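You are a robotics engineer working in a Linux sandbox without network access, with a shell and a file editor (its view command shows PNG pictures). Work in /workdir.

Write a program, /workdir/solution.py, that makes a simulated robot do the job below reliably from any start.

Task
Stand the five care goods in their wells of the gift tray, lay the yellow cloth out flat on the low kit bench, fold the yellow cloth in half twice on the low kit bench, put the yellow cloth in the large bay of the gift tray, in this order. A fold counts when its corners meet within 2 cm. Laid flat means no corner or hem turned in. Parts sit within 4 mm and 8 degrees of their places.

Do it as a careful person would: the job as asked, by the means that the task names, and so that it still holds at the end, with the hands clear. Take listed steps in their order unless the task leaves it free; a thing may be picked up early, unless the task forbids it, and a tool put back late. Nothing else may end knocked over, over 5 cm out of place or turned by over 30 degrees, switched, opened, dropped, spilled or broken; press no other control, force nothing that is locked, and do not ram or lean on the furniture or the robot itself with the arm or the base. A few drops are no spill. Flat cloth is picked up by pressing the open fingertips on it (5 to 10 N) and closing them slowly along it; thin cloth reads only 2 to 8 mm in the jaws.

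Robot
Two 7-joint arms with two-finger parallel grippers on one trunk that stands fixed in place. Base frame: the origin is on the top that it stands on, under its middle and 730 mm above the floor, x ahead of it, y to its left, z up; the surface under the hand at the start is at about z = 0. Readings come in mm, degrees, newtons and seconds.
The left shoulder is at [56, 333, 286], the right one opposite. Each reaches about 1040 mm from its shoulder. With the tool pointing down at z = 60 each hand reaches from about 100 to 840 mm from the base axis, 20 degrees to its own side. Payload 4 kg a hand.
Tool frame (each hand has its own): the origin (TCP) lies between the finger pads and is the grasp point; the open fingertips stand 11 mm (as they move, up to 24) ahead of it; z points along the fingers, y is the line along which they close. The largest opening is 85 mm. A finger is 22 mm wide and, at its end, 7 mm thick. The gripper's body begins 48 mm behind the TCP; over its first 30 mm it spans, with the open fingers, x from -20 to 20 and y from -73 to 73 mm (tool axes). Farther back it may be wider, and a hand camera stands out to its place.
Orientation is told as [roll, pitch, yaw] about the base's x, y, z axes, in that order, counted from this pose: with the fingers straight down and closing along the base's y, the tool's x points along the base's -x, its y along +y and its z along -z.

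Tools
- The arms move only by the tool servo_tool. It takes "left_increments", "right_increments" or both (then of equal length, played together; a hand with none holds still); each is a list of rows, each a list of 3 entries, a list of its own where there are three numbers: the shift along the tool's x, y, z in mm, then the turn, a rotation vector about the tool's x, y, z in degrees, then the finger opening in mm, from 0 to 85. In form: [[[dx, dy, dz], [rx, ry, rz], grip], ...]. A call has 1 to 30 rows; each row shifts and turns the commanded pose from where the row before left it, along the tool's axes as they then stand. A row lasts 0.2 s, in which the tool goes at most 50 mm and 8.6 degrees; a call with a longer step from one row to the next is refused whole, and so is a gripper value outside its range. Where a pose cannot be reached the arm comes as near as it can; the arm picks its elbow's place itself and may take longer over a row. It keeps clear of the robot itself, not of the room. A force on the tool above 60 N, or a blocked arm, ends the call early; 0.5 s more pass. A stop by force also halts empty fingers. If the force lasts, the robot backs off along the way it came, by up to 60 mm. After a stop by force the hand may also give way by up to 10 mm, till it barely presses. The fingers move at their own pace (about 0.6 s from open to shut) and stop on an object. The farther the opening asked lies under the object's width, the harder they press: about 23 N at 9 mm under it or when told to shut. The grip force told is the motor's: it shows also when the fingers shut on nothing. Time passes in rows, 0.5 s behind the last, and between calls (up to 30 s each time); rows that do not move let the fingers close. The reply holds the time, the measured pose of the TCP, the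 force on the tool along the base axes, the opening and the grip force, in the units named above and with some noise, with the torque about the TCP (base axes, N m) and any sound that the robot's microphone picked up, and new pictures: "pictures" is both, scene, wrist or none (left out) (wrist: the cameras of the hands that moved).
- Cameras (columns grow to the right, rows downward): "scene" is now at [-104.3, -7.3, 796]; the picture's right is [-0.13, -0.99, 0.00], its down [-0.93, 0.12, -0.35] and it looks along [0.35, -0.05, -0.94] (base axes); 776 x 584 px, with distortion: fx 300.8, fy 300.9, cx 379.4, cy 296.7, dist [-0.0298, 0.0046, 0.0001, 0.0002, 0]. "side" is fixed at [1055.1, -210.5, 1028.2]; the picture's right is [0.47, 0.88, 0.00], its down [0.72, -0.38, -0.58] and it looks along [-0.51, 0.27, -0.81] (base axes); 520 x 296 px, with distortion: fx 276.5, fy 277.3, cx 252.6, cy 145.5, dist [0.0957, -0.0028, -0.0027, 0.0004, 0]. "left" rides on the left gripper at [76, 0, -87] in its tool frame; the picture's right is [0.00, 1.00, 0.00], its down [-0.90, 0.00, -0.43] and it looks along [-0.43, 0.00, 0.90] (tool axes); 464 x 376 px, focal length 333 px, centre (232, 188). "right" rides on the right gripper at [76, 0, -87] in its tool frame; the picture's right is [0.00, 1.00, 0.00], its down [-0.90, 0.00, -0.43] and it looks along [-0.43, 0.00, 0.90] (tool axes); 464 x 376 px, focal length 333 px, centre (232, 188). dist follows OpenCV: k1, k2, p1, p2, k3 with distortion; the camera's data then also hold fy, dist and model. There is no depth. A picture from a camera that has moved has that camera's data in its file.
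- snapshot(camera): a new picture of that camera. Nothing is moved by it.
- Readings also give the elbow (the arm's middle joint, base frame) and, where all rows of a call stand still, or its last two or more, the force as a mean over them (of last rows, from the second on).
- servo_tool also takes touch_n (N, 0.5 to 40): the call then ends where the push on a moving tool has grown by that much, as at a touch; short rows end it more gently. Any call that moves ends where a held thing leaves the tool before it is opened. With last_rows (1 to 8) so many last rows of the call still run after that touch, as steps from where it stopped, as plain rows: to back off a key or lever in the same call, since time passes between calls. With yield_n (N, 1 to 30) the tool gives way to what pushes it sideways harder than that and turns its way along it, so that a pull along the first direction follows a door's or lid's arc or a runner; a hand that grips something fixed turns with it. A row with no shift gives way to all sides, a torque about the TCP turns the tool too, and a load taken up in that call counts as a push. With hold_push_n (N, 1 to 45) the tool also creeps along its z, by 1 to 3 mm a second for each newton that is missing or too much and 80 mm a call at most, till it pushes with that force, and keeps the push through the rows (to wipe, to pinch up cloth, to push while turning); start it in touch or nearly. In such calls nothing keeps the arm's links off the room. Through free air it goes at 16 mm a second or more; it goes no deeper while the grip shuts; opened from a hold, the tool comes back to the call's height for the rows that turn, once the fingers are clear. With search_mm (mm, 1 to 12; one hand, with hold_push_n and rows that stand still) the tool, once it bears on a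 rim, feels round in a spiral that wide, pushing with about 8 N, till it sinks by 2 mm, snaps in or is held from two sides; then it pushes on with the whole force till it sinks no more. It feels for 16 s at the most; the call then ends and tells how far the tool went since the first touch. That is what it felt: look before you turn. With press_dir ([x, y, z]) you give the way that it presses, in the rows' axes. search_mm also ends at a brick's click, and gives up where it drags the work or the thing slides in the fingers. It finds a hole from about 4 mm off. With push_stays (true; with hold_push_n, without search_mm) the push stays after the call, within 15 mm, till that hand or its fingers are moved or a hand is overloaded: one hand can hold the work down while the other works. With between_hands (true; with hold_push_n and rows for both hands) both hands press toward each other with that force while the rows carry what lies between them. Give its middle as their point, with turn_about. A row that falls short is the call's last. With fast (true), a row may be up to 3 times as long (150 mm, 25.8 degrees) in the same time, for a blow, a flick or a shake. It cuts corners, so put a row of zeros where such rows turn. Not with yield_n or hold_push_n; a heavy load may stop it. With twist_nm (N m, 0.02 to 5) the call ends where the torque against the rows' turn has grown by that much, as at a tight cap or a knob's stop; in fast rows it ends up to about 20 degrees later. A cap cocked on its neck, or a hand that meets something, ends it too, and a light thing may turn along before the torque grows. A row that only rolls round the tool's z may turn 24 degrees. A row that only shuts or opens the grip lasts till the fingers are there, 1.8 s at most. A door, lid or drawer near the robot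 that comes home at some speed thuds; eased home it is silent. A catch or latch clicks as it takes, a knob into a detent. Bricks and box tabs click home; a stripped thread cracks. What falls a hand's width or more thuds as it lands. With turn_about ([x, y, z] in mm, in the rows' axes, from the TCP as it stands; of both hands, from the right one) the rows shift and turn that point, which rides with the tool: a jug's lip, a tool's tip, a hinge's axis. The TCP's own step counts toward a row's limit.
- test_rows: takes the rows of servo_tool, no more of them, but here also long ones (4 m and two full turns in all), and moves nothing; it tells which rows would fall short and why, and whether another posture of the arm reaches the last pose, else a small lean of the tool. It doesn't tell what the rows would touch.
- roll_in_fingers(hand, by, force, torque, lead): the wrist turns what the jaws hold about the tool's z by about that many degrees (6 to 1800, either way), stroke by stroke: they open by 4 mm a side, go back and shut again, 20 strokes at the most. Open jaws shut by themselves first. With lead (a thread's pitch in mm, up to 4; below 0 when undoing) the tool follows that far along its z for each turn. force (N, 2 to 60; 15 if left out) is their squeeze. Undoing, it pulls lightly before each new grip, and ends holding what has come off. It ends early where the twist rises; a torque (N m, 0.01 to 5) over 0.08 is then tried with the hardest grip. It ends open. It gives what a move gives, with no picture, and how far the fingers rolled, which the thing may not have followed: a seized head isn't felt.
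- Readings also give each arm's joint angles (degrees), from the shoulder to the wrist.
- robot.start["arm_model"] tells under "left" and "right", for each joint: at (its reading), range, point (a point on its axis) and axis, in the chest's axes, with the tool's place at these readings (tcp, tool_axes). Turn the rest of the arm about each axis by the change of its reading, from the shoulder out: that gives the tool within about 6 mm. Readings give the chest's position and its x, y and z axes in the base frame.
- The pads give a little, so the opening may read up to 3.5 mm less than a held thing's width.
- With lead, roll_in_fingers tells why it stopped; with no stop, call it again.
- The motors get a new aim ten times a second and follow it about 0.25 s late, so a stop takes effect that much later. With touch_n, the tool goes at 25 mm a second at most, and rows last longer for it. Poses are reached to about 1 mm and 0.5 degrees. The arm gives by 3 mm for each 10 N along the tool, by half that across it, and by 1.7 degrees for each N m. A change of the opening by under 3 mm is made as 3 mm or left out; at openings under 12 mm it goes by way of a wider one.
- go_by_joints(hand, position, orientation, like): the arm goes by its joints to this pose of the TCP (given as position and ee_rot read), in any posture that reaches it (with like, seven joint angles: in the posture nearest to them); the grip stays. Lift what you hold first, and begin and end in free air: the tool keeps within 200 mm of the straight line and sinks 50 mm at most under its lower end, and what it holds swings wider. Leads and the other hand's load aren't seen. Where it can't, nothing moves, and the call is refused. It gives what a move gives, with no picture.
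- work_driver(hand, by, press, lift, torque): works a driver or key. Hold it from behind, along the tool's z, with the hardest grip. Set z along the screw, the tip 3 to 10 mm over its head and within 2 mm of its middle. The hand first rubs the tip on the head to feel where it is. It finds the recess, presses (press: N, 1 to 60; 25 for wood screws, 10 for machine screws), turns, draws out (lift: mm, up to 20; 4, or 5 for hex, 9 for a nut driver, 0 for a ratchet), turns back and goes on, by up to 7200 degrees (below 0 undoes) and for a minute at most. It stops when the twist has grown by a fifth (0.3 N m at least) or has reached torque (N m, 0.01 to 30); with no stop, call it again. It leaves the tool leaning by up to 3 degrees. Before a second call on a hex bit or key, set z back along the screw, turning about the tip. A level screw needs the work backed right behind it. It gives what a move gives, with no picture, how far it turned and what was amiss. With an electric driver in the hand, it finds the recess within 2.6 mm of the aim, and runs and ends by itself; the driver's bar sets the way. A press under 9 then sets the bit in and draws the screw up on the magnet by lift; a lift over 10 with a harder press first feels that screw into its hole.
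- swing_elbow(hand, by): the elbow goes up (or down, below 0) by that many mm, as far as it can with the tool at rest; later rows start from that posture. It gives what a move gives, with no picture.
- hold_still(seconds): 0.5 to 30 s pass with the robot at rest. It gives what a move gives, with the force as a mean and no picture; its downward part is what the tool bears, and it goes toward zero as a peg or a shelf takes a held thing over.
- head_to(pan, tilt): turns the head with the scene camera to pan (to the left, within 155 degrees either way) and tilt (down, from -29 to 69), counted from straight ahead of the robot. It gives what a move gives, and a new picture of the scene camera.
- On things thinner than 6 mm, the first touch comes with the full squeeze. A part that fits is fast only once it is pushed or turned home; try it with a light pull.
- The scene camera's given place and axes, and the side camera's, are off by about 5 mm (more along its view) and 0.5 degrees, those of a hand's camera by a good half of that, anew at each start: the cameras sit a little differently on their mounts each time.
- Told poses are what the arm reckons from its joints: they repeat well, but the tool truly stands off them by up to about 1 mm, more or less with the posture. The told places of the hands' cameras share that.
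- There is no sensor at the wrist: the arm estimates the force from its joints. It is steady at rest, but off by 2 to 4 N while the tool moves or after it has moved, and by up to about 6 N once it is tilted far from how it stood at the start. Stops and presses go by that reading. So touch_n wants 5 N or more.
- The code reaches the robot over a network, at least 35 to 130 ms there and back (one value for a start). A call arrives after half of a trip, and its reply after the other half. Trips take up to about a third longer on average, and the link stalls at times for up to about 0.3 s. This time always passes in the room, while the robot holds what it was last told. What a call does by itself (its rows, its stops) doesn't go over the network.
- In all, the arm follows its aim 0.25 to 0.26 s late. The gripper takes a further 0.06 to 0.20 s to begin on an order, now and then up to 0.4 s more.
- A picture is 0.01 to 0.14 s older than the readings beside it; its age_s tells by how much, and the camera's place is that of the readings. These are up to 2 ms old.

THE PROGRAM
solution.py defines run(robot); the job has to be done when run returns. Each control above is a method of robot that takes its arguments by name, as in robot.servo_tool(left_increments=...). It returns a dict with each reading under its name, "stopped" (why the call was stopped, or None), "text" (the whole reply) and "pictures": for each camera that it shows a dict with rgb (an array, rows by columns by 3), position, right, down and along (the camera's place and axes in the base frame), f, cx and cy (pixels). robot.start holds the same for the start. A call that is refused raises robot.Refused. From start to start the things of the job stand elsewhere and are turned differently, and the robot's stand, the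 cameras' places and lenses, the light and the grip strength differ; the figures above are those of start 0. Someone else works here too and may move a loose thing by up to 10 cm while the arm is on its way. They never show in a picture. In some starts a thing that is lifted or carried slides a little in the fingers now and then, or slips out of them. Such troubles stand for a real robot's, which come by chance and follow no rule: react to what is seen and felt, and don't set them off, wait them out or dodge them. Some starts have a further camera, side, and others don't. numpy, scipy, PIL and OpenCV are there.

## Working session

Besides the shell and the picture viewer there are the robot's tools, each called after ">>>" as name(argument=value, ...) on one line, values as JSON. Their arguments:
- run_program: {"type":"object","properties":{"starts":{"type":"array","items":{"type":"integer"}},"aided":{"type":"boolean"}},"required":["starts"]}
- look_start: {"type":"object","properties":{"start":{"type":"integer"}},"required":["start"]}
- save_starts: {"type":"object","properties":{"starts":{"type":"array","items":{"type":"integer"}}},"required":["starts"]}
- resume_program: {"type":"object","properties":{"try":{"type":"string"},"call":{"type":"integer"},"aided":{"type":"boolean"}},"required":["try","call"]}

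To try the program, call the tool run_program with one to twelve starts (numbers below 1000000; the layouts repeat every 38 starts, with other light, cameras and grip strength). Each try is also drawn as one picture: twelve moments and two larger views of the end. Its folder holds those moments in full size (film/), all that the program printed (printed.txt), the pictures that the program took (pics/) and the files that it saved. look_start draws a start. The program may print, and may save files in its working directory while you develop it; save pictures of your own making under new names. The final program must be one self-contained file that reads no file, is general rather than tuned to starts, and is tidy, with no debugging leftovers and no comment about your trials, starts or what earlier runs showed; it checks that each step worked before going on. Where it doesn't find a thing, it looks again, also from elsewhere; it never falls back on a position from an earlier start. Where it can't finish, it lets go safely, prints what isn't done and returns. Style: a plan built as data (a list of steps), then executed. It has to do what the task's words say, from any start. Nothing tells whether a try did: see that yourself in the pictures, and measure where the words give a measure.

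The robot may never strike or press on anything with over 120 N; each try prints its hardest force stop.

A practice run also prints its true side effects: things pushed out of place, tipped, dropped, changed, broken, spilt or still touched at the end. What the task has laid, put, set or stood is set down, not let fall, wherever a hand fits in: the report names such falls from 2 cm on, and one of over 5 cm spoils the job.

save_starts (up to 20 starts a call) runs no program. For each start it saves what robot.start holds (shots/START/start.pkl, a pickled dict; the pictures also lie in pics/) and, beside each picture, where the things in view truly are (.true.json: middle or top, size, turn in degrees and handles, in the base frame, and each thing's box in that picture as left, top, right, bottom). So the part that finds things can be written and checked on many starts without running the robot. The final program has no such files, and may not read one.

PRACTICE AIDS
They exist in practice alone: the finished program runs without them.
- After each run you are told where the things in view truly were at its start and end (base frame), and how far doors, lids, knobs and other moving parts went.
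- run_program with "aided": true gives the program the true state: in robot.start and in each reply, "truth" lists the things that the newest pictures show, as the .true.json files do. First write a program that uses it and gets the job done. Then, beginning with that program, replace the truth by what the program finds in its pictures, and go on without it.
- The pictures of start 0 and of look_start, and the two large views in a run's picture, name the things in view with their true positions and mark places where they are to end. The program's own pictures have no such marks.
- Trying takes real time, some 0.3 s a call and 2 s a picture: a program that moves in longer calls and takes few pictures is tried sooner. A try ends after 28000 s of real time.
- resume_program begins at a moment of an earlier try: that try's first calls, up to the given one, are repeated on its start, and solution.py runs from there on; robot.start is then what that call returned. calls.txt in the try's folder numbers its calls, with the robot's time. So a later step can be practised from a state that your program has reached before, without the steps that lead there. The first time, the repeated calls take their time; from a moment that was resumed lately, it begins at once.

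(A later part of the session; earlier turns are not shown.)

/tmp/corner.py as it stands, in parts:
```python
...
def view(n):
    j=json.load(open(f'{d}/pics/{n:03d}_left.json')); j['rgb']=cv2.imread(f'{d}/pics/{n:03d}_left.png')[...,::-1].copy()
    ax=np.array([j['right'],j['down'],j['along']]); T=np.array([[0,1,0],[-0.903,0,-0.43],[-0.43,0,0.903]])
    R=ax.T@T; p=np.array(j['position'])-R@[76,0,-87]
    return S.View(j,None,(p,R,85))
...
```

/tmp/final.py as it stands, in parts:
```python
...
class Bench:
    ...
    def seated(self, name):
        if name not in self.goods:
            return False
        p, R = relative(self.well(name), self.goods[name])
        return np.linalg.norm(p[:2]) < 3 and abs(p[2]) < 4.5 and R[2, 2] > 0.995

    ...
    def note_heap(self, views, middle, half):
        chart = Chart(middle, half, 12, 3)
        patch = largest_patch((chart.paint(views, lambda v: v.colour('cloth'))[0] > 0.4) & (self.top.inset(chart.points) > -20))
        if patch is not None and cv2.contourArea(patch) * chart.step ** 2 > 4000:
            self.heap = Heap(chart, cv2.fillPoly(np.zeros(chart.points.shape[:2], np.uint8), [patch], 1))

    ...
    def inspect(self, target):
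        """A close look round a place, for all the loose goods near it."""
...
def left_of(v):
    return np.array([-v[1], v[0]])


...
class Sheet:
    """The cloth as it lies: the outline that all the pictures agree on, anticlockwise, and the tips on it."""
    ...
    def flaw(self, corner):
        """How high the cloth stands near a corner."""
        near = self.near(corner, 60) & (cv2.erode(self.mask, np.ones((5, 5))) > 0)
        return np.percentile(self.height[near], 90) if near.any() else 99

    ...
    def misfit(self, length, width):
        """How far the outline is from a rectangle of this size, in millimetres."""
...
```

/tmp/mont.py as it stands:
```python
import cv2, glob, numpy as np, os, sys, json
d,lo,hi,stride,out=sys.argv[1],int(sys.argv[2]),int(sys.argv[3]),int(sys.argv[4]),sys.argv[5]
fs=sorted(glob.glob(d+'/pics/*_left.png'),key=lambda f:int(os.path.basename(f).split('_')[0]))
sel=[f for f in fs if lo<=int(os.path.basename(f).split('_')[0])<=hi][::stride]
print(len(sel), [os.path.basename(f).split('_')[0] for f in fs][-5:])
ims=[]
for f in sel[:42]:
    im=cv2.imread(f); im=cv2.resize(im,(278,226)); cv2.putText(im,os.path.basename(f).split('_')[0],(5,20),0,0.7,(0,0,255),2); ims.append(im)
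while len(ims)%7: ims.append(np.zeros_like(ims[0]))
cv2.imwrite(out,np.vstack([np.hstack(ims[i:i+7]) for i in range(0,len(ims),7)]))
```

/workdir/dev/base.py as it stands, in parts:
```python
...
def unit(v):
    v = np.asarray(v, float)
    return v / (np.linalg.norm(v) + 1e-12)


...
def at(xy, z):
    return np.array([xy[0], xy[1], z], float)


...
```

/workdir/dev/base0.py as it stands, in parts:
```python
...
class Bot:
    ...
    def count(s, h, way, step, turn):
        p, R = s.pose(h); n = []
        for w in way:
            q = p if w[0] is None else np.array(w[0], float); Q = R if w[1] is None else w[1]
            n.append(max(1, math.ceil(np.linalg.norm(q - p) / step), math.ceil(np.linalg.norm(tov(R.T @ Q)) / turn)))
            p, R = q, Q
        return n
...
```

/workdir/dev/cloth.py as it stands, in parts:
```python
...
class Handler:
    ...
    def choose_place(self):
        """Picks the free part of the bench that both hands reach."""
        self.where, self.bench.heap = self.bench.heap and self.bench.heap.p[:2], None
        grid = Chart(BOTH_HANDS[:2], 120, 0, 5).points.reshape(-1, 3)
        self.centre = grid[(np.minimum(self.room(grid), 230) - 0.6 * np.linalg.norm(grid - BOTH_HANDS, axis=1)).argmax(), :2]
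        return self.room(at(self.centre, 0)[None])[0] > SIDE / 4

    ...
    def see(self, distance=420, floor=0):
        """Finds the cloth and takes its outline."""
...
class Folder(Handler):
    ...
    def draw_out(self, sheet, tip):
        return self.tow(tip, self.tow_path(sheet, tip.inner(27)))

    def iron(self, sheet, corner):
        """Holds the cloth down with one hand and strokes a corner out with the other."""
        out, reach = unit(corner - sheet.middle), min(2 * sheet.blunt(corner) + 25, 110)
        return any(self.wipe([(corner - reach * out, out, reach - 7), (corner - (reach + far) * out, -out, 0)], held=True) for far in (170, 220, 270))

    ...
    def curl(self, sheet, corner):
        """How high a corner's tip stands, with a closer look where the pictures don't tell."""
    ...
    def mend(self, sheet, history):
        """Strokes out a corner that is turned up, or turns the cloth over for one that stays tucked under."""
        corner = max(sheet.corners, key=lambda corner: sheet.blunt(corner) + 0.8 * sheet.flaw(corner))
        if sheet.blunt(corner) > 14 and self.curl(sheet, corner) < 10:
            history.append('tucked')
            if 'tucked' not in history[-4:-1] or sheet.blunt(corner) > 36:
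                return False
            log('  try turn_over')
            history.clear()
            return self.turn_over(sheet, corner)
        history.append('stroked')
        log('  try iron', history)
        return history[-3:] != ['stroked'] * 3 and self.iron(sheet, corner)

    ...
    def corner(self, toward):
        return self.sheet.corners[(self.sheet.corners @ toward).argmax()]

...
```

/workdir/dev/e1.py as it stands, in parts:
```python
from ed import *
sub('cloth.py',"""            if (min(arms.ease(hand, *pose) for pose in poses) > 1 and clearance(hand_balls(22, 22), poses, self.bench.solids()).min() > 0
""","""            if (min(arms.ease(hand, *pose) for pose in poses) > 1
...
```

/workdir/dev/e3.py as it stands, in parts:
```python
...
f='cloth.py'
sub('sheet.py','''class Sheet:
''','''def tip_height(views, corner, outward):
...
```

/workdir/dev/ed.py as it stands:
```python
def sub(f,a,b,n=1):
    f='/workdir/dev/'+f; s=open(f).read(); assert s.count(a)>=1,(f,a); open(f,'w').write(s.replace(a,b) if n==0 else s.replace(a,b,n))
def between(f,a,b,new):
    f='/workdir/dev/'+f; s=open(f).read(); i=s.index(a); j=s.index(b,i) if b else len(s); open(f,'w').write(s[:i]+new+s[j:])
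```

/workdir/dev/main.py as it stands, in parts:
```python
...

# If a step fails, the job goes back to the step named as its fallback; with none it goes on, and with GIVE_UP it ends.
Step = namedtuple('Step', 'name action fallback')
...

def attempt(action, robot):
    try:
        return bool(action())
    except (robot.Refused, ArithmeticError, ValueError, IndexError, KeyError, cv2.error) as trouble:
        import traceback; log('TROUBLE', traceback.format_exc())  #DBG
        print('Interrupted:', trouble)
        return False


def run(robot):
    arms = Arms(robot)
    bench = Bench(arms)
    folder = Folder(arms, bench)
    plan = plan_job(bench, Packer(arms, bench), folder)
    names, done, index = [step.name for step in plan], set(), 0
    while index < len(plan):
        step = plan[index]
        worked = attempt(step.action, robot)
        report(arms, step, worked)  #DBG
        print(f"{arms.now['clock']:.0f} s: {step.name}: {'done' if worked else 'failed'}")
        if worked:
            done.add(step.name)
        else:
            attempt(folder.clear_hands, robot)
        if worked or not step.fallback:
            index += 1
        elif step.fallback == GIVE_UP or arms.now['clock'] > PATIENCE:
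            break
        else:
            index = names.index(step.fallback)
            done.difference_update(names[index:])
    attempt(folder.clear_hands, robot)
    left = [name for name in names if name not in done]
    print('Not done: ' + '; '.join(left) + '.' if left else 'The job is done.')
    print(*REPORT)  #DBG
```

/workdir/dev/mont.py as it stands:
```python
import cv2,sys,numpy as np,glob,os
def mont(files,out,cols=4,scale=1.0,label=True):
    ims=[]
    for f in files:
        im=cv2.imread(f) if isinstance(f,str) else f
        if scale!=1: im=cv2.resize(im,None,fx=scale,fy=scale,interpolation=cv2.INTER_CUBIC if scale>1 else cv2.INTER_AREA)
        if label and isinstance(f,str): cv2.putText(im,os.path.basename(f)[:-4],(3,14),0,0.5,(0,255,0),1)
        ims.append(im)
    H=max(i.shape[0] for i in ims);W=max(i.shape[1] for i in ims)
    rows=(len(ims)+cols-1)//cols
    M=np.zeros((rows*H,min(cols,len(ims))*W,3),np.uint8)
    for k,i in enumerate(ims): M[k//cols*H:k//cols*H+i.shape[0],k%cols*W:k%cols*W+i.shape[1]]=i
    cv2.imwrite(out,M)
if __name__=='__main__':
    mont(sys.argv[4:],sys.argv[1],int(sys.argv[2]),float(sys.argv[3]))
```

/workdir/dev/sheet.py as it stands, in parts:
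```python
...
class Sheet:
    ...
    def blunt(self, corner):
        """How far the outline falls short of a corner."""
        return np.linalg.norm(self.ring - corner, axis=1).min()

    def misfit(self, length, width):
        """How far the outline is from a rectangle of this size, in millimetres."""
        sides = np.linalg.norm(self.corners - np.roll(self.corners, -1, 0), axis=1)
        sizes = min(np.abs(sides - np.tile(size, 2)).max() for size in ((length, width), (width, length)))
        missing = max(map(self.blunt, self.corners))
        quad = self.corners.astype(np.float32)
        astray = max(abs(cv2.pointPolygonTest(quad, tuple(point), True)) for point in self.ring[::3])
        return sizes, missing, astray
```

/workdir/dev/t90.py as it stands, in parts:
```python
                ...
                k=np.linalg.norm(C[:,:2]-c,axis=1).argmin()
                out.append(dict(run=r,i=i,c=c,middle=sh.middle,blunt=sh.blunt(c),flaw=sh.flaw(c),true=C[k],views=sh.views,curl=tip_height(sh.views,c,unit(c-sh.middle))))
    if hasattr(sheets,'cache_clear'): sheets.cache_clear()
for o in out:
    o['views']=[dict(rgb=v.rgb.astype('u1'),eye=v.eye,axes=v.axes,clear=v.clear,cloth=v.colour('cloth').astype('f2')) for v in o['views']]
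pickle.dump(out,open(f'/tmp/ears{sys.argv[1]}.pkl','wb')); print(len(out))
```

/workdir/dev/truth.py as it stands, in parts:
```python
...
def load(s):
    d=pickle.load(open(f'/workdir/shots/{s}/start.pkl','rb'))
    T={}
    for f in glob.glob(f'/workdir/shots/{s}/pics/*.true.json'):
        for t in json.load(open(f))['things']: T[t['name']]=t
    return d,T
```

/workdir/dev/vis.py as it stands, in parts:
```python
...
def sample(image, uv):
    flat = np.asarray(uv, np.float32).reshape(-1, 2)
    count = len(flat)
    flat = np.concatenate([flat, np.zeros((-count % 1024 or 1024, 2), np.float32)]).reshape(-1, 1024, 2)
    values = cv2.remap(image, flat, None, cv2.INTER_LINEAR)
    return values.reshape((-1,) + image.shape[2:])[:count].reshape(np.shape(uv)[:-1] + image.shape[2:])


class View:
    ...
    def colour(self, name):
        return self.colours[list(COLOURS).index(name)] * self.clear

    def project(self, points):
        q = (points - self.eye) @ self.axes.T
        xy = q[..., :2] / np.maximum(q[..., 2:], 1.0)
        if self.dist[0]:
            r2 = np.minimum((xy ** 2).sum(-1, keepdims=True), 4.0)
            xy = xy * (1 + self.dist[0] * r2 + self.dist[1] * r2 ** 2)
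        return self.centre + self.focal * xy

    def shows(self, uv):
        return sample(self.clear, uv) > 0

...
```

```bash
cd /workdir/dev; python3 - <<'E'
s=open('t90.py').read()
s=s.replace("views=sh.views,","views=[dict(rgb=v.rgb.astype('u1'),eye=v.eye,axes=v.axes,clear=v.clear,cloth=v.colour('cloth').astype('f2')) for v in sh.views],")
a=s.index("for o in out:"); b=s.index("pickle.dump")
open('t90.py','w').write(s[:a]+s[b:])
E
export OMP_NUM_THREADS=1; timeout 300 python3 t90.py 1
cat > t91.py <<'E'
from sv import *
import os, json
E=pickle.load(open('/tmp/ears0.pkl','rb'))+pickle.load(open('/tmp/ears1.pkl','rb'))
def proj(v,P):
    q=(P-v['eye'])@v['axes'].T
    return q[...,:2]/q[...,2:]*333.3+[232,188]
def cue(o):
    out=unit(o['c']-o['middle']); res=[]
    for v in o['views']:
        def lum(depths,sides):
            P=np.array([at(o['c']-(o['blunt']+d)*out+s*left_of(out),3) for d in depths for s in sides]); uv=proj(v,P)
            ok=(uv>3).all(1)&(uv<[460,372]).all(1)
            if not ok.all(): return None
            if sample(v['clear'].astype('f4'),uv).min()<0.5: return None
            return sample(cv2.GaussianBlur(v['rgb'][...,1].astype('f4'),(0,0),1.2),uv)
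        a=lum(np.arange(3,12,1.5),np.arange(-12,13,1.5)); b=lum(np.arange(22,50,3),np.arange(-20,21,3))
        if a is not None and b is not None: res.append((np.percentile(a,15)/np.median(b)))
    return res
rows=[]
for o in E:
    o['cue']=cue(o)
E.sort(key=lambda o:np.mean(o['cue']) if o['cue'] else 2)
for o in E:
    out=unit(o['c']-o['middle'])
    print(o['run'][:3],o['run'][9:],o['i'],'b%.0f f%.0f'%(o['blunt'],o['flaw']),'curl',o['curl'] and round(o['curl']),'true z%.0f in%.0f'%(o['true'][2],(o['c']-o['true'][:2])@out),np.round(o['cue'],2))
E
python3 t91.py
```

```text
77
031 5 8 b20 f4 curl None true z1 in17 [0.61]
041 114 9 b14 f28 curl 12 true z7 in39 [0.64 0.46 0.78]
041 118 23 b25 f11 curl 6 true z19 in33 [0.61 0.61 0.68]
041 118 20 b25 f11 curl 5 true z17 in36 [0.66 0.67 0.69]
037 4 2 b16 f15 curl 6 true z4 in14 [0.81 0.58 0.68]
041 118 29 b20 f6 curl 6 true z3 in31 [0.72 0.67 0.71]
041 118 26 b13 f10 curl 14 true z6 in19 [0.71 0.68 0.7 ]
031 20 16 b13 f11 curl 25 true z25 in15 [0.67 0.75]
031 5 10 b19 f12 curl 17 true z20 in23 [0.71 0.68 0.75]
031 5 11 b20 f12 curl 17 true z20 in22 [0.76 0.71 0.72]
031 5 8 b30 f18 curl 2 true z1 in43 [0.65 0.8  0.77]
031 5 12 b18 f11 curl 17 true z21 in21 [0.72 0.76]
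037 5 2 b15 f5 curl 11 true z17 in19 [0.76 0.76]
031 5 9 b24 f17 curl 9 true z11 in22 [0.8  0.76 0.73]
041 118 31 b13 f11 curl 10 true z19 in23 [0.81 0.78 0.73]
031 9 7 b28 f21 curl 3 true z1 in28 [0.81 0.82 0.75]
040 111 1 b22 f15 curl 7 true z2 in24 [0.71 0.71 0.97]
031 9 2 b15 f4 curl None true z16 in17 [0.82 0.8 ]
031 9 3 b15 f5 curl 12 true z16 in15 [0.82 0.82 0.8 ]
031 5 5 b25 f17 curl -1 true z3 in25 [0.81 0.91 0.72]
039 8 3 b13 f4 curl 12 true z15 in10 [0.8  0.84]
031 9 12 b29 f19 curl 3 true z1 in29 [0.88 0.81 0.77]
040 100 5 b20 f3 curl 13 true z19 in23 [0.8  0.86]
030 2 7 b20 f7 curl 22 true z27 in24 [0.84 0.86 0.8 ]
031 5 3 b26 f22 curl 13 true z3 in25 [0.92 0.9  0.7 ]
042 161 2 b11 f6 curl 13 true z14 in11 [0.83 0.86 0.85]
037 1 13 b13 f3 curl 4 true z10 in18 [0.84 0.84 0.86]
031 5 4 b27 f16 curl 2 true z3 in26 [0.77 0.87 0.91]
041 118 27 b17 f8 curl 7 true z3 in31 [0.87 0.82 0.87]
037 1 14 b12 f4 curl 4 true z10 in15 [0.84 0.88]
031 5 7 b27 f15 curl 9 true z4 in25 [0.92 0.9  0.76]
041 118 28 b17 f8 curl 7 true z3 in30 [0.9  0.81 0.88]
031 5 13 b19 f15 curl 3 true z9 in27 [0.84 0.85 0.9 ]
041 118 23 b17 f10 curl 1 true z2 in28 [0.9  0.84 0.86]
041 114 11 b18 f8 curl 12 true z21 in23 [0.89 0.84]
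040 85 10 b13 f21 curl None true z1 in28 [0.73 1.01]
031 5 14 b18 f12 curl 5 true z10 in25 [0.87 0.87 0.88]
042 175 3 b24 f15 curl 11 true z1 in47 [0.93 0.85 0.85]
031 2 16 b14 f8 curl -1 true z1 in25 [0.93 0.75 0.96]
031 5 15 b16 f11 curl 4 true z10 in23 [0.89 0.86 0.89]
031 2 16 b18 f17 curl None true z1 in8 [0.88 0.89]
041 118 34 b16 f14 curl 6 true z1 in25 [1.01 0.8  0.89]
041 114 8 b14 f23 curl -10 true z8 in43 [0.81 1.  ]
031 35 17 b17 f7 curl 8 true z8 in16 [0.94 0.84 0.93]
031 9 11 b23 f8 curl 5 true z1 in21 [0.9  0.91 0.9 ]
031 9 14 b22 f7 curl 8 true z1 in20 [0.91 0.91 0.92]
031 5 6 b28 f14 curl 9 true z4 in26 [0.94 0.88 0.93]
031 35 14 b17 f8 curl 5 true z9 in16 [0.94 0.88 0.94]
031 9 9 b23 f7 curl 6 true z1 in22 [0.92 0.92]
031 35 10 b12 f5 curl 6 true z6 in12 [0.89 0.92 0.95]
031 35 13 b20 f9 curl -13 true z-28 in13 [0.92]
031 9 3 b15 f10 curl None true z1 in25 [0.92]
031 9 3 b15 f16 curl 10 true z1 in27 [0.92 0.88 0.98]
031 35 17 b13 f3 curl None true z4 in12 [0.92]
034 1 2 b17 f14 curl None true z1 in26 [0.87 0.98]
031 24 5 b24 f20 curl 2 true z6 in27 [0.9  0.98 0.9 ]
037 1 4 b15 f4 curl 10 true z9 in11 [0.94 0.91]
041 118 28 b24 f7 curl 6 true z1 in37 [0.92 0.95 0.91]
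031 9 5 b13 f7 curl 0 true z1 in7 [0.92 0.94 0.93]
037 24 2 b13 f10 curl -13 true z1 in5 [0.97 0.9  0.92]
041 118 27 b23 f7 curl 7 true z1 in36 [0.93 0.94 0.93]
031 1 6 b19 f4 curl -1 true z1 in35 [0.95 0.93 0.93]
031 9 7 b16 f6 curl 2 true z1 in9 [0.93 0.95 0.93]
031 9 8 b25 f8 curl 5 true z1 in24 [0.94 0.93 0.94]
031 9 12 b14 f6 curl 1 true z1 in8 [0.93 0.94 0.95]
041 118 21 b14 f9 curl -5 true z1 in19 [0.96 0.94 0.93]
031 1 7 b14 f2 curl None true z4 in11 [0.94]
031 35 12 b12 f4 curl 5 true z5 in12 [0.94 0.94 0.94]
031 35 13 b15 f4 curl 5 true z5 in15 [0.94 0.94 0.94]
037 9 2 b11 f7 curl -2 true z1 in6 [0.93 0.95 0.96]
031 35 11 b12 f4 curl 4 true z5 in11 [0.96 0.94 0.94]
042 175 3 b15 f4 curl 2 true z2 in10 [0.95 0.95 0.94]
040 85 19 b11 f7 curl 1 true z7 in17 [0.89 0.99 0.97]
031 4 15 b30 f8 curl 1 true z1 in59 [0.96 0.95 0.96]
034 1 6 b11 f8 curl 12 true z1 in8 [0.96 0.96]
037 9 12 b12 f16 curl 6 true z1 in23 [1.   0.93 0.95]
037 9 2 b23 f10 curl 6 true z1 in38 [0.88 1.01 1.  ]
031 1 12 b21 f2 curl -1 true z1 in35 [0.97 0.96]
031 9 7 b13 f5 curl 0 true z1 in9 [0.96 0.97]
031 5 4 b12 f8 curl -24 true z1 in8 [0.97 0.97 0.96]
041 118 22 b28 f9 curl 9 true z3 in28 [0.97 0.95 0.98]
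031 5 5 b12 f8 curl -1 true z1 in8 [0.97 0.96 0.97]
031 1 9 b20 f5 curl 2 true z1 in35 [0.97 0.96 0.97]
034 1 6 b20 f5 curl 1 true z1 in36 [0.97 0.97 0.97]
040 85 14 b30 f10 curl 7 true z1 in45 [0.98 0.97 0.95]
040 85 16 b29 f9 curl 7 true z1 in43 [0.98 0.97 0.96]
031 1 11 b20 f4 curl 0 true z1 in35 [0.97 0.97 0.97]
031 9 13 b15 f3 curl None true z1 in8 [0.97]
031 1 10 b15 f1 curl None true z3 in11 [0.97]
041 118 26 b17 f13 curl -1 true z3 in40 [1.   0.94 0.97]
031 35 13 b14 f3 curl -1 true z1 in8 [0.97 0.96 0.99]
040 111 1 b14 f1 curl 3 true z1 in9 [0.96 0.98]
031 9 12 b17 f6 curl 2 true z2 in10 [0.97 0.97]
031 20 16 b23 f12 curl None true z1 in50 [0.97 0.98 0.98]
041 118 31 b19 f8 curl 5 true z3 in29 [0.99 0.99 0.95]
036 1 1 b21 f5 curl -1 true z1 in37 [0.97 0.97 0.98]
031 1 5 b20 f4 curl 0 true z1 in35 [0.98 0.98 0.98]
034 1 0 b19 f4 curl 0 true z1 in35 [0.98 0.98 0.98]
036 1 0 b19 f4 curl 0 true z1 in34 [0.98 0.97 0.99]
035 1 0 b19 f4 curl 0 true z1 in35 [0.98 0.97 0.98]
041 118 34 b17 f9 curl 7 true z4 in28 [0.99 1.01 0.94]
033 1 0 b19 f42 curl -3 true z1 in30 [0.98 0.98 0.98]
041 114 9 b15 f5 curl -2 true z1 in10 [0.99 0.98 0.97]
041 118 22 b23 f11 curl 1 true z9 in37 [1.   0.96 0.99]
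031 4 16 b32 f6 curl 7 true z1 in68 [0.99 0.97 0.99]
040 85 10 b33 f9 curl None true z1 in48 [0.95 0.99 1.01]
031 1 10 b15 f6 curl -1 true z1 in8 [1.01 0.99 0.96]
034 1 2 b25 f6 curl 1 true z1 in41 [1.   0.99 0.98]
031 1 7 b13 f5 curl -2 true z1 in6 [1.01 1.   0.96]
037 9 12 b13 f9 curl -1 true z1 in8 [0.99 0.98 0.99]
040 81 1 b25 f19 curl -4 true z1 in69 [1.   0.98 0.99]
040 85 12 b29 f8 curl 6 true z1 in46 [0.99 1.01 0.98]
041 118 20 b13 f11 curl 4 true z6 in15 [1.02 0.98 0.97]
031 5 3 b12 f7 curl -6 true z1 in6 [0.99 1.   0.99]
031 5 8 b19 f7 curl 0 true z1 in14 [0.99 0.99 1.  ]
041 114 8 b12 f7 curl -1 true z1 in9 [0.98 1.   1.01]
031 5 6 b15 f7 curl -3 true z1 in9 [0.99 0.99 1.01]
031 1 10 b22 f10 curl -1 true z1 in37 [0.99 1.01 1.  ]
040 91 3 b16 f18 curl 13 true z12 in13 [0.99 1.01]
041 118 29 b12 f8 curl 10 true z1 in26 [1.01 1.  ]
041 118 20 b12 f7 curl -12 true z1 in6 [1.02 0.95 1.04]
031 1 8 b21 f5 curl -2 true z1 in36 [0.99 1.02]
031 9 13 b26 f18 curl 5 true z1 in26 [0.99 1.02 1.02]
031 5 2 b27 f14 curl -5 true z1 in70 [1.02 1.02 1.01]
037 9 12 b29 f12 curl -1 true z1 in41 [1.02 1.01 1.01]
031 5 1 b26 f17 curl -7 true z1 in68 [1.02 1.02 1.02]
037 1 4 b27 f22 curl 5 true z1 in57 [1.03 1.04 1.01]
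041 140 3 b13 f7 curl 3 true z2 in6 [1.02 1.03]
031 9 6 b20 f13 curl 7 true z1 in20 [1.03 1.06]
031 2 16 b12 f15 curl 6 true z7 in-1 [1.04 1.09 1.02]
041 118 21 b11 f13 curl -3 true z2 in25 [1.05 1.07 1.04]
031 9 4 b21 f12 curl 11 true z1 in30 [1.05 1.03 1.11]
031 9 8 b12 f13 curl 5 true z4 in5 [1.06 1.08]
040 77 4 b15 f14 curl 1 true z2 in5 [1.11 1.08 1.09]
031 1 7 b24 f13 curl -3 true z1 in39 [1.03 1.24 1.05]
031 5 14 b28 f2 curl None true z1 in-4 []
031 9 10 b17 f5 curl None true z1 in17 []
034 1 5 b17 f4 curl None true z1 in33 []
```

```bash
cd /workdir; ls runs/043_start1003/pics/*_left.png | sed 's/.*\///;s/_left.png//' | sort -n | tr '\n' ' ' | cut -c150-; cat > /tmp/f2.py <<'E'
exec(open('/tmp/corner.py').read().split("ns=sorted")[0])
ims=[]
for a in sys.argv[2:]:
    g=[int(x) for x in a.split(',')]; vs=[view(n) for n in g]
    v=vs[1]; aim=(v.eye-v.axes[2]*v.eye[2]/v.axes[2][2])[:2]
    sh=S.Sheet(vs,aim,0)
    L=295 if sh.share>0.4 else 147.5
    print(g,round(sh.share,3),np.round(sh.misfit(L,147.5),1),np.round([sh.flaw(c) for c in sh.corners],1),np.linalg.norm(sh.corners-np.roll(sh.corners,-1,0),axis=1).round(1))
    ims.append(np.hstack([v.rgb[...,::-1].astype('u1') for v in vs]))
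cv2.imwrite('/tmp/c.png',np.vstack(ims))
E
python3 /tmp/f2.py runs/043_start1003 206,207,208 236,237,238 329,330,331 397,398,399; cd dev; git log --oneline 2>/dev/null | head -3
```

```text
97 098 100 101 102 103 111 118 119 122 123 124 131 132 134 155 156 157 159 160 161 170 171 172 181 182 183 185 186 187 203 204 206 234 235 236 238 239 241 254 255 256 275 276 277 296 297 298 307 308 309 310 311 312 327 328 329 356 357 358 366 367 368 395 396 397 399 400 401 414 415 416 434 435 436 437 438 439 454 455 456 474 475 476 478 479 480 494 495 496 515 516 517 536 537 538 557 558 559 560 561 562 582 583 584 603 604 605 617 618 619 
  File "/tmp/f2.py", line 4, in <module>
    g=[int(x) for x in a.split(',')]; vs=[view(n) for n in g]
                                          ~~~~^^^
  File "<string>", line 8, in view
FileNotFoundError: [Errno 2] No such file or directory: 'runs/043_start1003/pics/207_left.json'
```

View /tmp/c.png

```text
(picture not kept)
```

```bash
cd /workdir; python3 /tmp/f2.py runs/043_start1003 203,204,206 234,235,236 327,328,329 395,396,397
```

```text
[203, 204, 206] 0.497 [ 5.  12.7  8.6] [11.9  9.3  2.4 13. ] [144.5 298.3 146.1 300. ]
[234, 235, 236] 0.266 [16.6 13.9  9.5] [17.9 12.  15.6 14.6] [140.5 164.1 153.2 153.2]
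[327, 328, 329] 0.499 [6.9 6.5 4.7] [10.3  9.7  6.8 10.1] [146.8 294.7 145.6 301.9]
[395, 396, 397] 0.266 [ 8.6 17.3 10.9] [15.1 11.5 11.1 13.4] [156.1 152.3 151.8 149.6]
```

View /tmp/c.png

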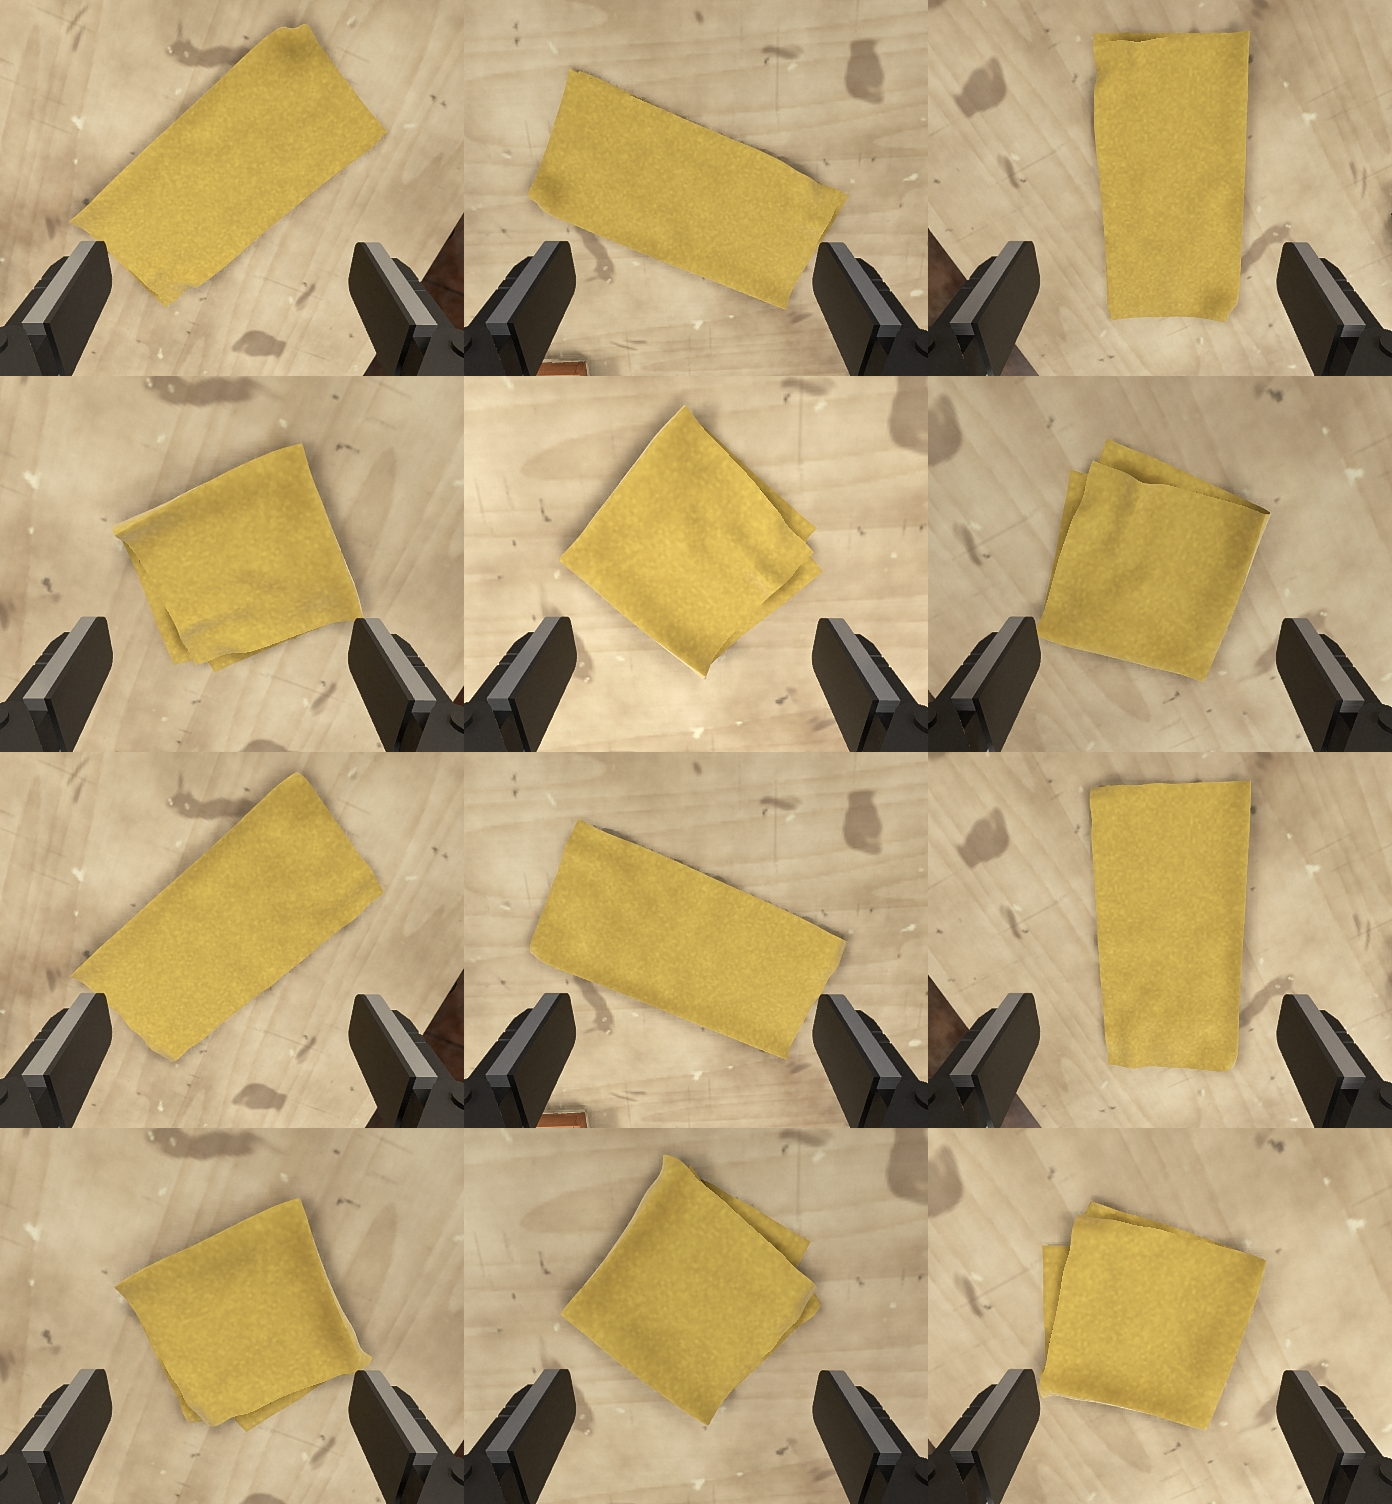

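```bash
cd /workdir/dev; export OMP_NUM_THREADS=1; cat ed.py; head -20 base.py; grep -n "class Heap" -A22 find.py vis.py; grep -n "def shows" -A6 vis.py; python3 - <<'E'
from ed import *
sub('sheet.py','''    def misfit(self, length, width):''','''    def shade(self, corner):
        """How light the cloth is just inside a blunt corner, against the cloth farther in; a tip turned up darkens it."""
        out, ratios = unit(corner - self.middle), []
        edge = corner - self.blunt(corner) * out
        rim, field = (np.array([at(edge - back * out + aside * left_of(out), 3)
                                for back in np.linspace(near, far, 7) for aside in np.linspace(-half, half, 15)])
                      for near, far, half in ((3, 10.5, 12), (22, 49, 20)))
        for view in self.views:
            if view.shows(view.project(np.vstack([rim, field]))).all():
                light = cv2.GaussianBlur(view.rgb[..., 1], (0, 0), 1.2)
                ratios.append(np.percentile(sample(light, view.project(rim)), 15) / np.median(sample(light, view.project(field))))
        return np.mean(ratios or [1])

    def misfit(self, length, width):''')
sub('cloth.py','''        if sheet.blunt(corner) > 14 and self.curl(sheet, corner) < 10:
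''','''        if sheet.blunt(corner) > 14 and (sheet.shade(corner) > 0.87 or (sheet.flaw(corner) > 16 and self.curl(sheet, corner) < 10)):
''')
sub('cloth.py','''    def iron(self, sheet, corner):''','''    def make_way(self):
        """Draws the cloth into the middle of the bench, off any of the goods that lie against it, and looks at those again."""
        bench = self.bench
        sheet = self.choose_place() and self.see()
        moved = sheet and any(self.draw_out(sheet, tip) for tip in sheet.tips)
        sheet = self.see() if moved else sheet
        if sheet:
            bench.note_heap(sheet.views, sheet.middle, 300)
        for place in [p for name, (p, _) in bench.goods.items() if not bench.seated(name)]:
            bench.inspect(place)
        return moved

    def iron(self, sheet, corner):''')
between('main.py','# If a step fails','def attempt','''# If a step fails, its remedy is applied and the job goes back to the step named as its fallback.
# With no fallback, or once its tries are used up, the job goes on; with GIVE_UP it ends.
Step = namedtuple('Step', 'name action fallback remedy tries', defaults=(None, None, math.inf))
GIVE_UP = 'give up'
PATIENCE = 1400


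def plan_job(bench, packer, folder):
    stand, flat = 'stand the goods in their wells', 'lay the cloth out flat'
    return [Step('find the tray', bench.survey, GIVE_UP),
            Step(stand, packer.fill_wells, stand, remedy=folder.make_way, tries=2),
            Step('find room for the cloth', folder.choose_place),
            Step(flat, folder.lay_flat, flat),
            Step('fold the cloth once', folder.fold_once, flat),
            Step('fold the cloth a second time', folder.fold_again, flat),
            Step('put the cloth in the large bay', folder.pack, flat),
            Step('see that the goods still stand in their wells', packer.check_wells)]


''')
sub('main.py',"names, done, index = [step.name for step in plan], set(), 0","names, done, failed, index = [step.name for step in plan], set(), [], 0")
sub('main.py','''        else:
            attempt(folder.clear_hands, robot)
        if worked or not step.fallback:''','''        else:
            failed.append(step.name)
            attempt(folder.clear_hands, robot)
        if worked or not step.fallback or failed.count(step.name) >= step.tries:''')
sub('main.py','''        else:
            index = names''','''        else:
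            if step.remedy:
                attempt(step.remedy, robot)
            index = names''')
E
sed -n 1,70p main.py; cat t68.py
```

```text
def sub(f,a,b,n=1):
    f='/workdir/dev/'+f; s=open(f).read(); assert s.count(a)>=1,(f,a); open(f,'w').write(s.replace(a,b) if n==0 else s.replace(a,b,n))
def between(f,a,b,new):
    f='/workdir/dev/'+f; s=open(f).read(); i=s.index(a); j=s.index(b,i) if b else len(s); open(f,'w').write(s[:i]+new+s[j:])
"""Stands the care goods in their wells, then lays the yellow cloth flat, folds it twice and puts it in the tray's bay.

Lengths are in millimetres and angles in degrees, in the base frame. A pose is a pair (position, rotation matrix).
"""
import functools
import itertools
import math
from collections import namedtuple

import numpy as np
import cv2
from scipy.spatial.transform import Rotation

HANDS = ('left', 'right')
DOWN = np.diag([-1.0, 1.0, -1.0])
UP = np.array([0.0, 0.0, 1.0])
Posture = namedtuple('Posture', 'elbow reach lean twist bend roll')


def unit(v):
vis.py:247:class Heap:
vis.py-248-    """The crumpled cloth, to keep clear of."""
vis.py-249-
vis.py-250-    def __init__(self, chart, mask):
vis.py-251-        mask = mask.astype(np.uint8)
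vis.py-252-        self.chart = chart
vis.py-253-        self.outside = chart.step * (cv2.distanceTransform(1 - mask, cv2.DIST_L2, 3) - cv2.distanceTransform(mask, cv2.DIST_L2, 3))
vis.py-254-        self.p = chart.points[mask > 0].mean(0)
vis.py-255-        self.half = np.ptp(chart.points[mask > 0], axis=0) / 2 + 30
vis.py-256-
vis.py-257-    def distance(self, points):
vis.py-258-        outside = sample(self.outside, self.chart.pixel(points).clip(0, len(self.outside) - 1))
vis.py-259-        return 4 + np.maximum(outside, 0.7 * (points[..., 2] - np.clip(14 - outside, 14, 60)))
vis.py-260-
vis.py-261-
vis.py-262-class Tray:
vis.py-263-    """x runs along the row of wells toward the tin's, y from the wells toward the large bay."""
vis.py-264-    HALF, WALL, RIM, FLOOR, SEAT, INSERT, ROW, SPLIT = (105, 143), 7, 26, 8, 6, 18, -101, -66
vis.py-265-    WELLS = {'block': (-78, 14, 26), 'stick': (-50, 9), 'dauber': (-21, 16), 'bottle': (18, 18), 'tin': (66.8, 26)}
vis.py-266-
vis.py-267-    def __init__(self):
vis.py-268-        walls = [frame(*self.HALF, 6) + (0, self.RIM)]
vis.py-269-        points, normals = frame(self.HALF[0] - self.WALL, self.HALF[1] - self.WALL, 6)
100:    def shows(self, uv):
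101-        return sample(self.clear, uv) > 0
102-
103-    def ground(self, uv, z):
104-        """Where the rays through these pixels of a hand camera meet the height z."""
105-        rays = np.column_stack([(uv - self.centre) / self.focal, np.ones(len(uv))]) @ self.axes
106-        return (self.eye + rays * ((z - self.eye[2]) / rays[:, 2:]))[:, :2]


# ---------------------------------------------------------------- the job

# If a step fails, its remedy is applied and the job goes back to the step named as its fallback.
# With no fallback, or once its tries are used up, the job goes on; with GIVE_UP it ends.
Step = namedtuple('Step', 'name action fallback remedy tries', defaults=(None, None, math.inf))
GIVE_UP = 'give up'
PATIENCE = 1400


def plan_job(bench, packer, folder):
    stand, flat = 'stand the goods in their wells', 'lay the cloth out flat'
    return [Step('find the tray', bench.survey, GIVE_UP),
            Step(stand, packer.fill_wells, stand, remedy=folder.make_way, tries=2),
            Step('find room for the cloth', folder.choose_place),
            Step(flat, folder.lay_flat, flat),
            Step('fold the cloth once', folder.fold_once, flat),
            Step('fold the cloth a second time', folder.fold_again, flat),
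            Step('put the cloth in the large bay', folder.pack, flat),
            Step('see that the goods still stand in their wells', packer.check_wells)]


def attempt(action, robot):
    try:
        return bool(action())
    except (robot.Refused, ArithmeticError, ValueError, IndexError, KeyError, cv2.error) as trouble:
        import traceback; log('TROUBLE', traceback.format_exc())  #DBG
        print('Interrupted:', trouble)
        return False


def run(robot):
    arms = Arms(robot)
    bench = Bench(arms)
    folder = Folder(arms, bench)
    plan = plan_job(bench, Packer(arms, bench), folder)
    names, done, failed, index = [step.name for step in plan], set(), [], 0
    while index < len(plan):
        step = plan[index]
        worked = attempt(step.action, robot)
        report(arms, step, worked)  #DBG
        print(f"{arms.now['clock']:.0f} s: {step.name}: {'done' if worked else 'failed'}")
        if worked:
            done.add(step.name)
        else:
            failed.append(step.name)
            attempt(folder.clear_hands, robot)
        if worked or not step.fallback or failed.count(step.name) >= step.tries:
            index += 1
        elif step.fallback == GIVE_UP or arms.now['clock'] > PATIENCE:
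            break
        else:
            if step.remedy:
                attempt(step.remedy, robot)
            index = names.index(step.fallback)
            done.difference_update(names[index:])
    attempt(folder.clear_hands, robot)
    left = [name for name in names if name not in done]
    print('Not done: ' + '; '.join(left) + '.' if left else 'The job is done.')
    print(*REPORT)  #DBG
from mock import *
sv.stage=lambda *a:np.zeros((4,3)); sv.show=lambda *a:0
sv.WATCH=False
run,i=sys.argv[1],int(sys.argv[2]); F=setup(int(run.split('start')[1])%38); d=[x for x in sheets(run) if mk(x).share>0.9][-1]
sv.log=loud; sh=mk(d); F.choose_place(); F.see=lambda *a:sh; F.bench.look=lambda *a:[]; print(d['truth']['own_corners'], F.centre)
for ang in ():
    t=time.time(); r=F.first_fold(sh,way(ang)); print('==',ang,r[0].forward,r[2].lay[0].angle,r[2].carry.forward,time.time()-t)
print(F.lay_flat()); print(F.fold_once())
for cr in (75,105):
  for a in (0,5,-5):
    F.sheet=Fake(F.centre,cr+a,295,147); F.crease=way(cr); F.see=lambda *a:None
    print('-- fold2',cr,a); F.fold_again()
for sp in range(0,360,30):
    sv.Sheet=lambda *a:Fake(F.centre,sp,147,147); F.sheet=Fake(F.centre,sp,147,147); F.sheet.views=[]; F.spine=way(sp); F.loose=way(sp+135); F.bench.note_wells=lambda:0; print('-- pack',sp); F.pack()
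for sp in (0,-10,10):
    sv.Sheet=lambda *a:Fake(F.centre,sp,147,147); F.sheet=Fake(F.centre,sp,147,147); F.sheet.views=[]; F.spine=way(sp); F.loose=way(sp-135); print('-- pleat',sp,F.corner(F.loose+2**.5*F.spine)); F.ease_pleat(); print(F.spine,F.loose)
```

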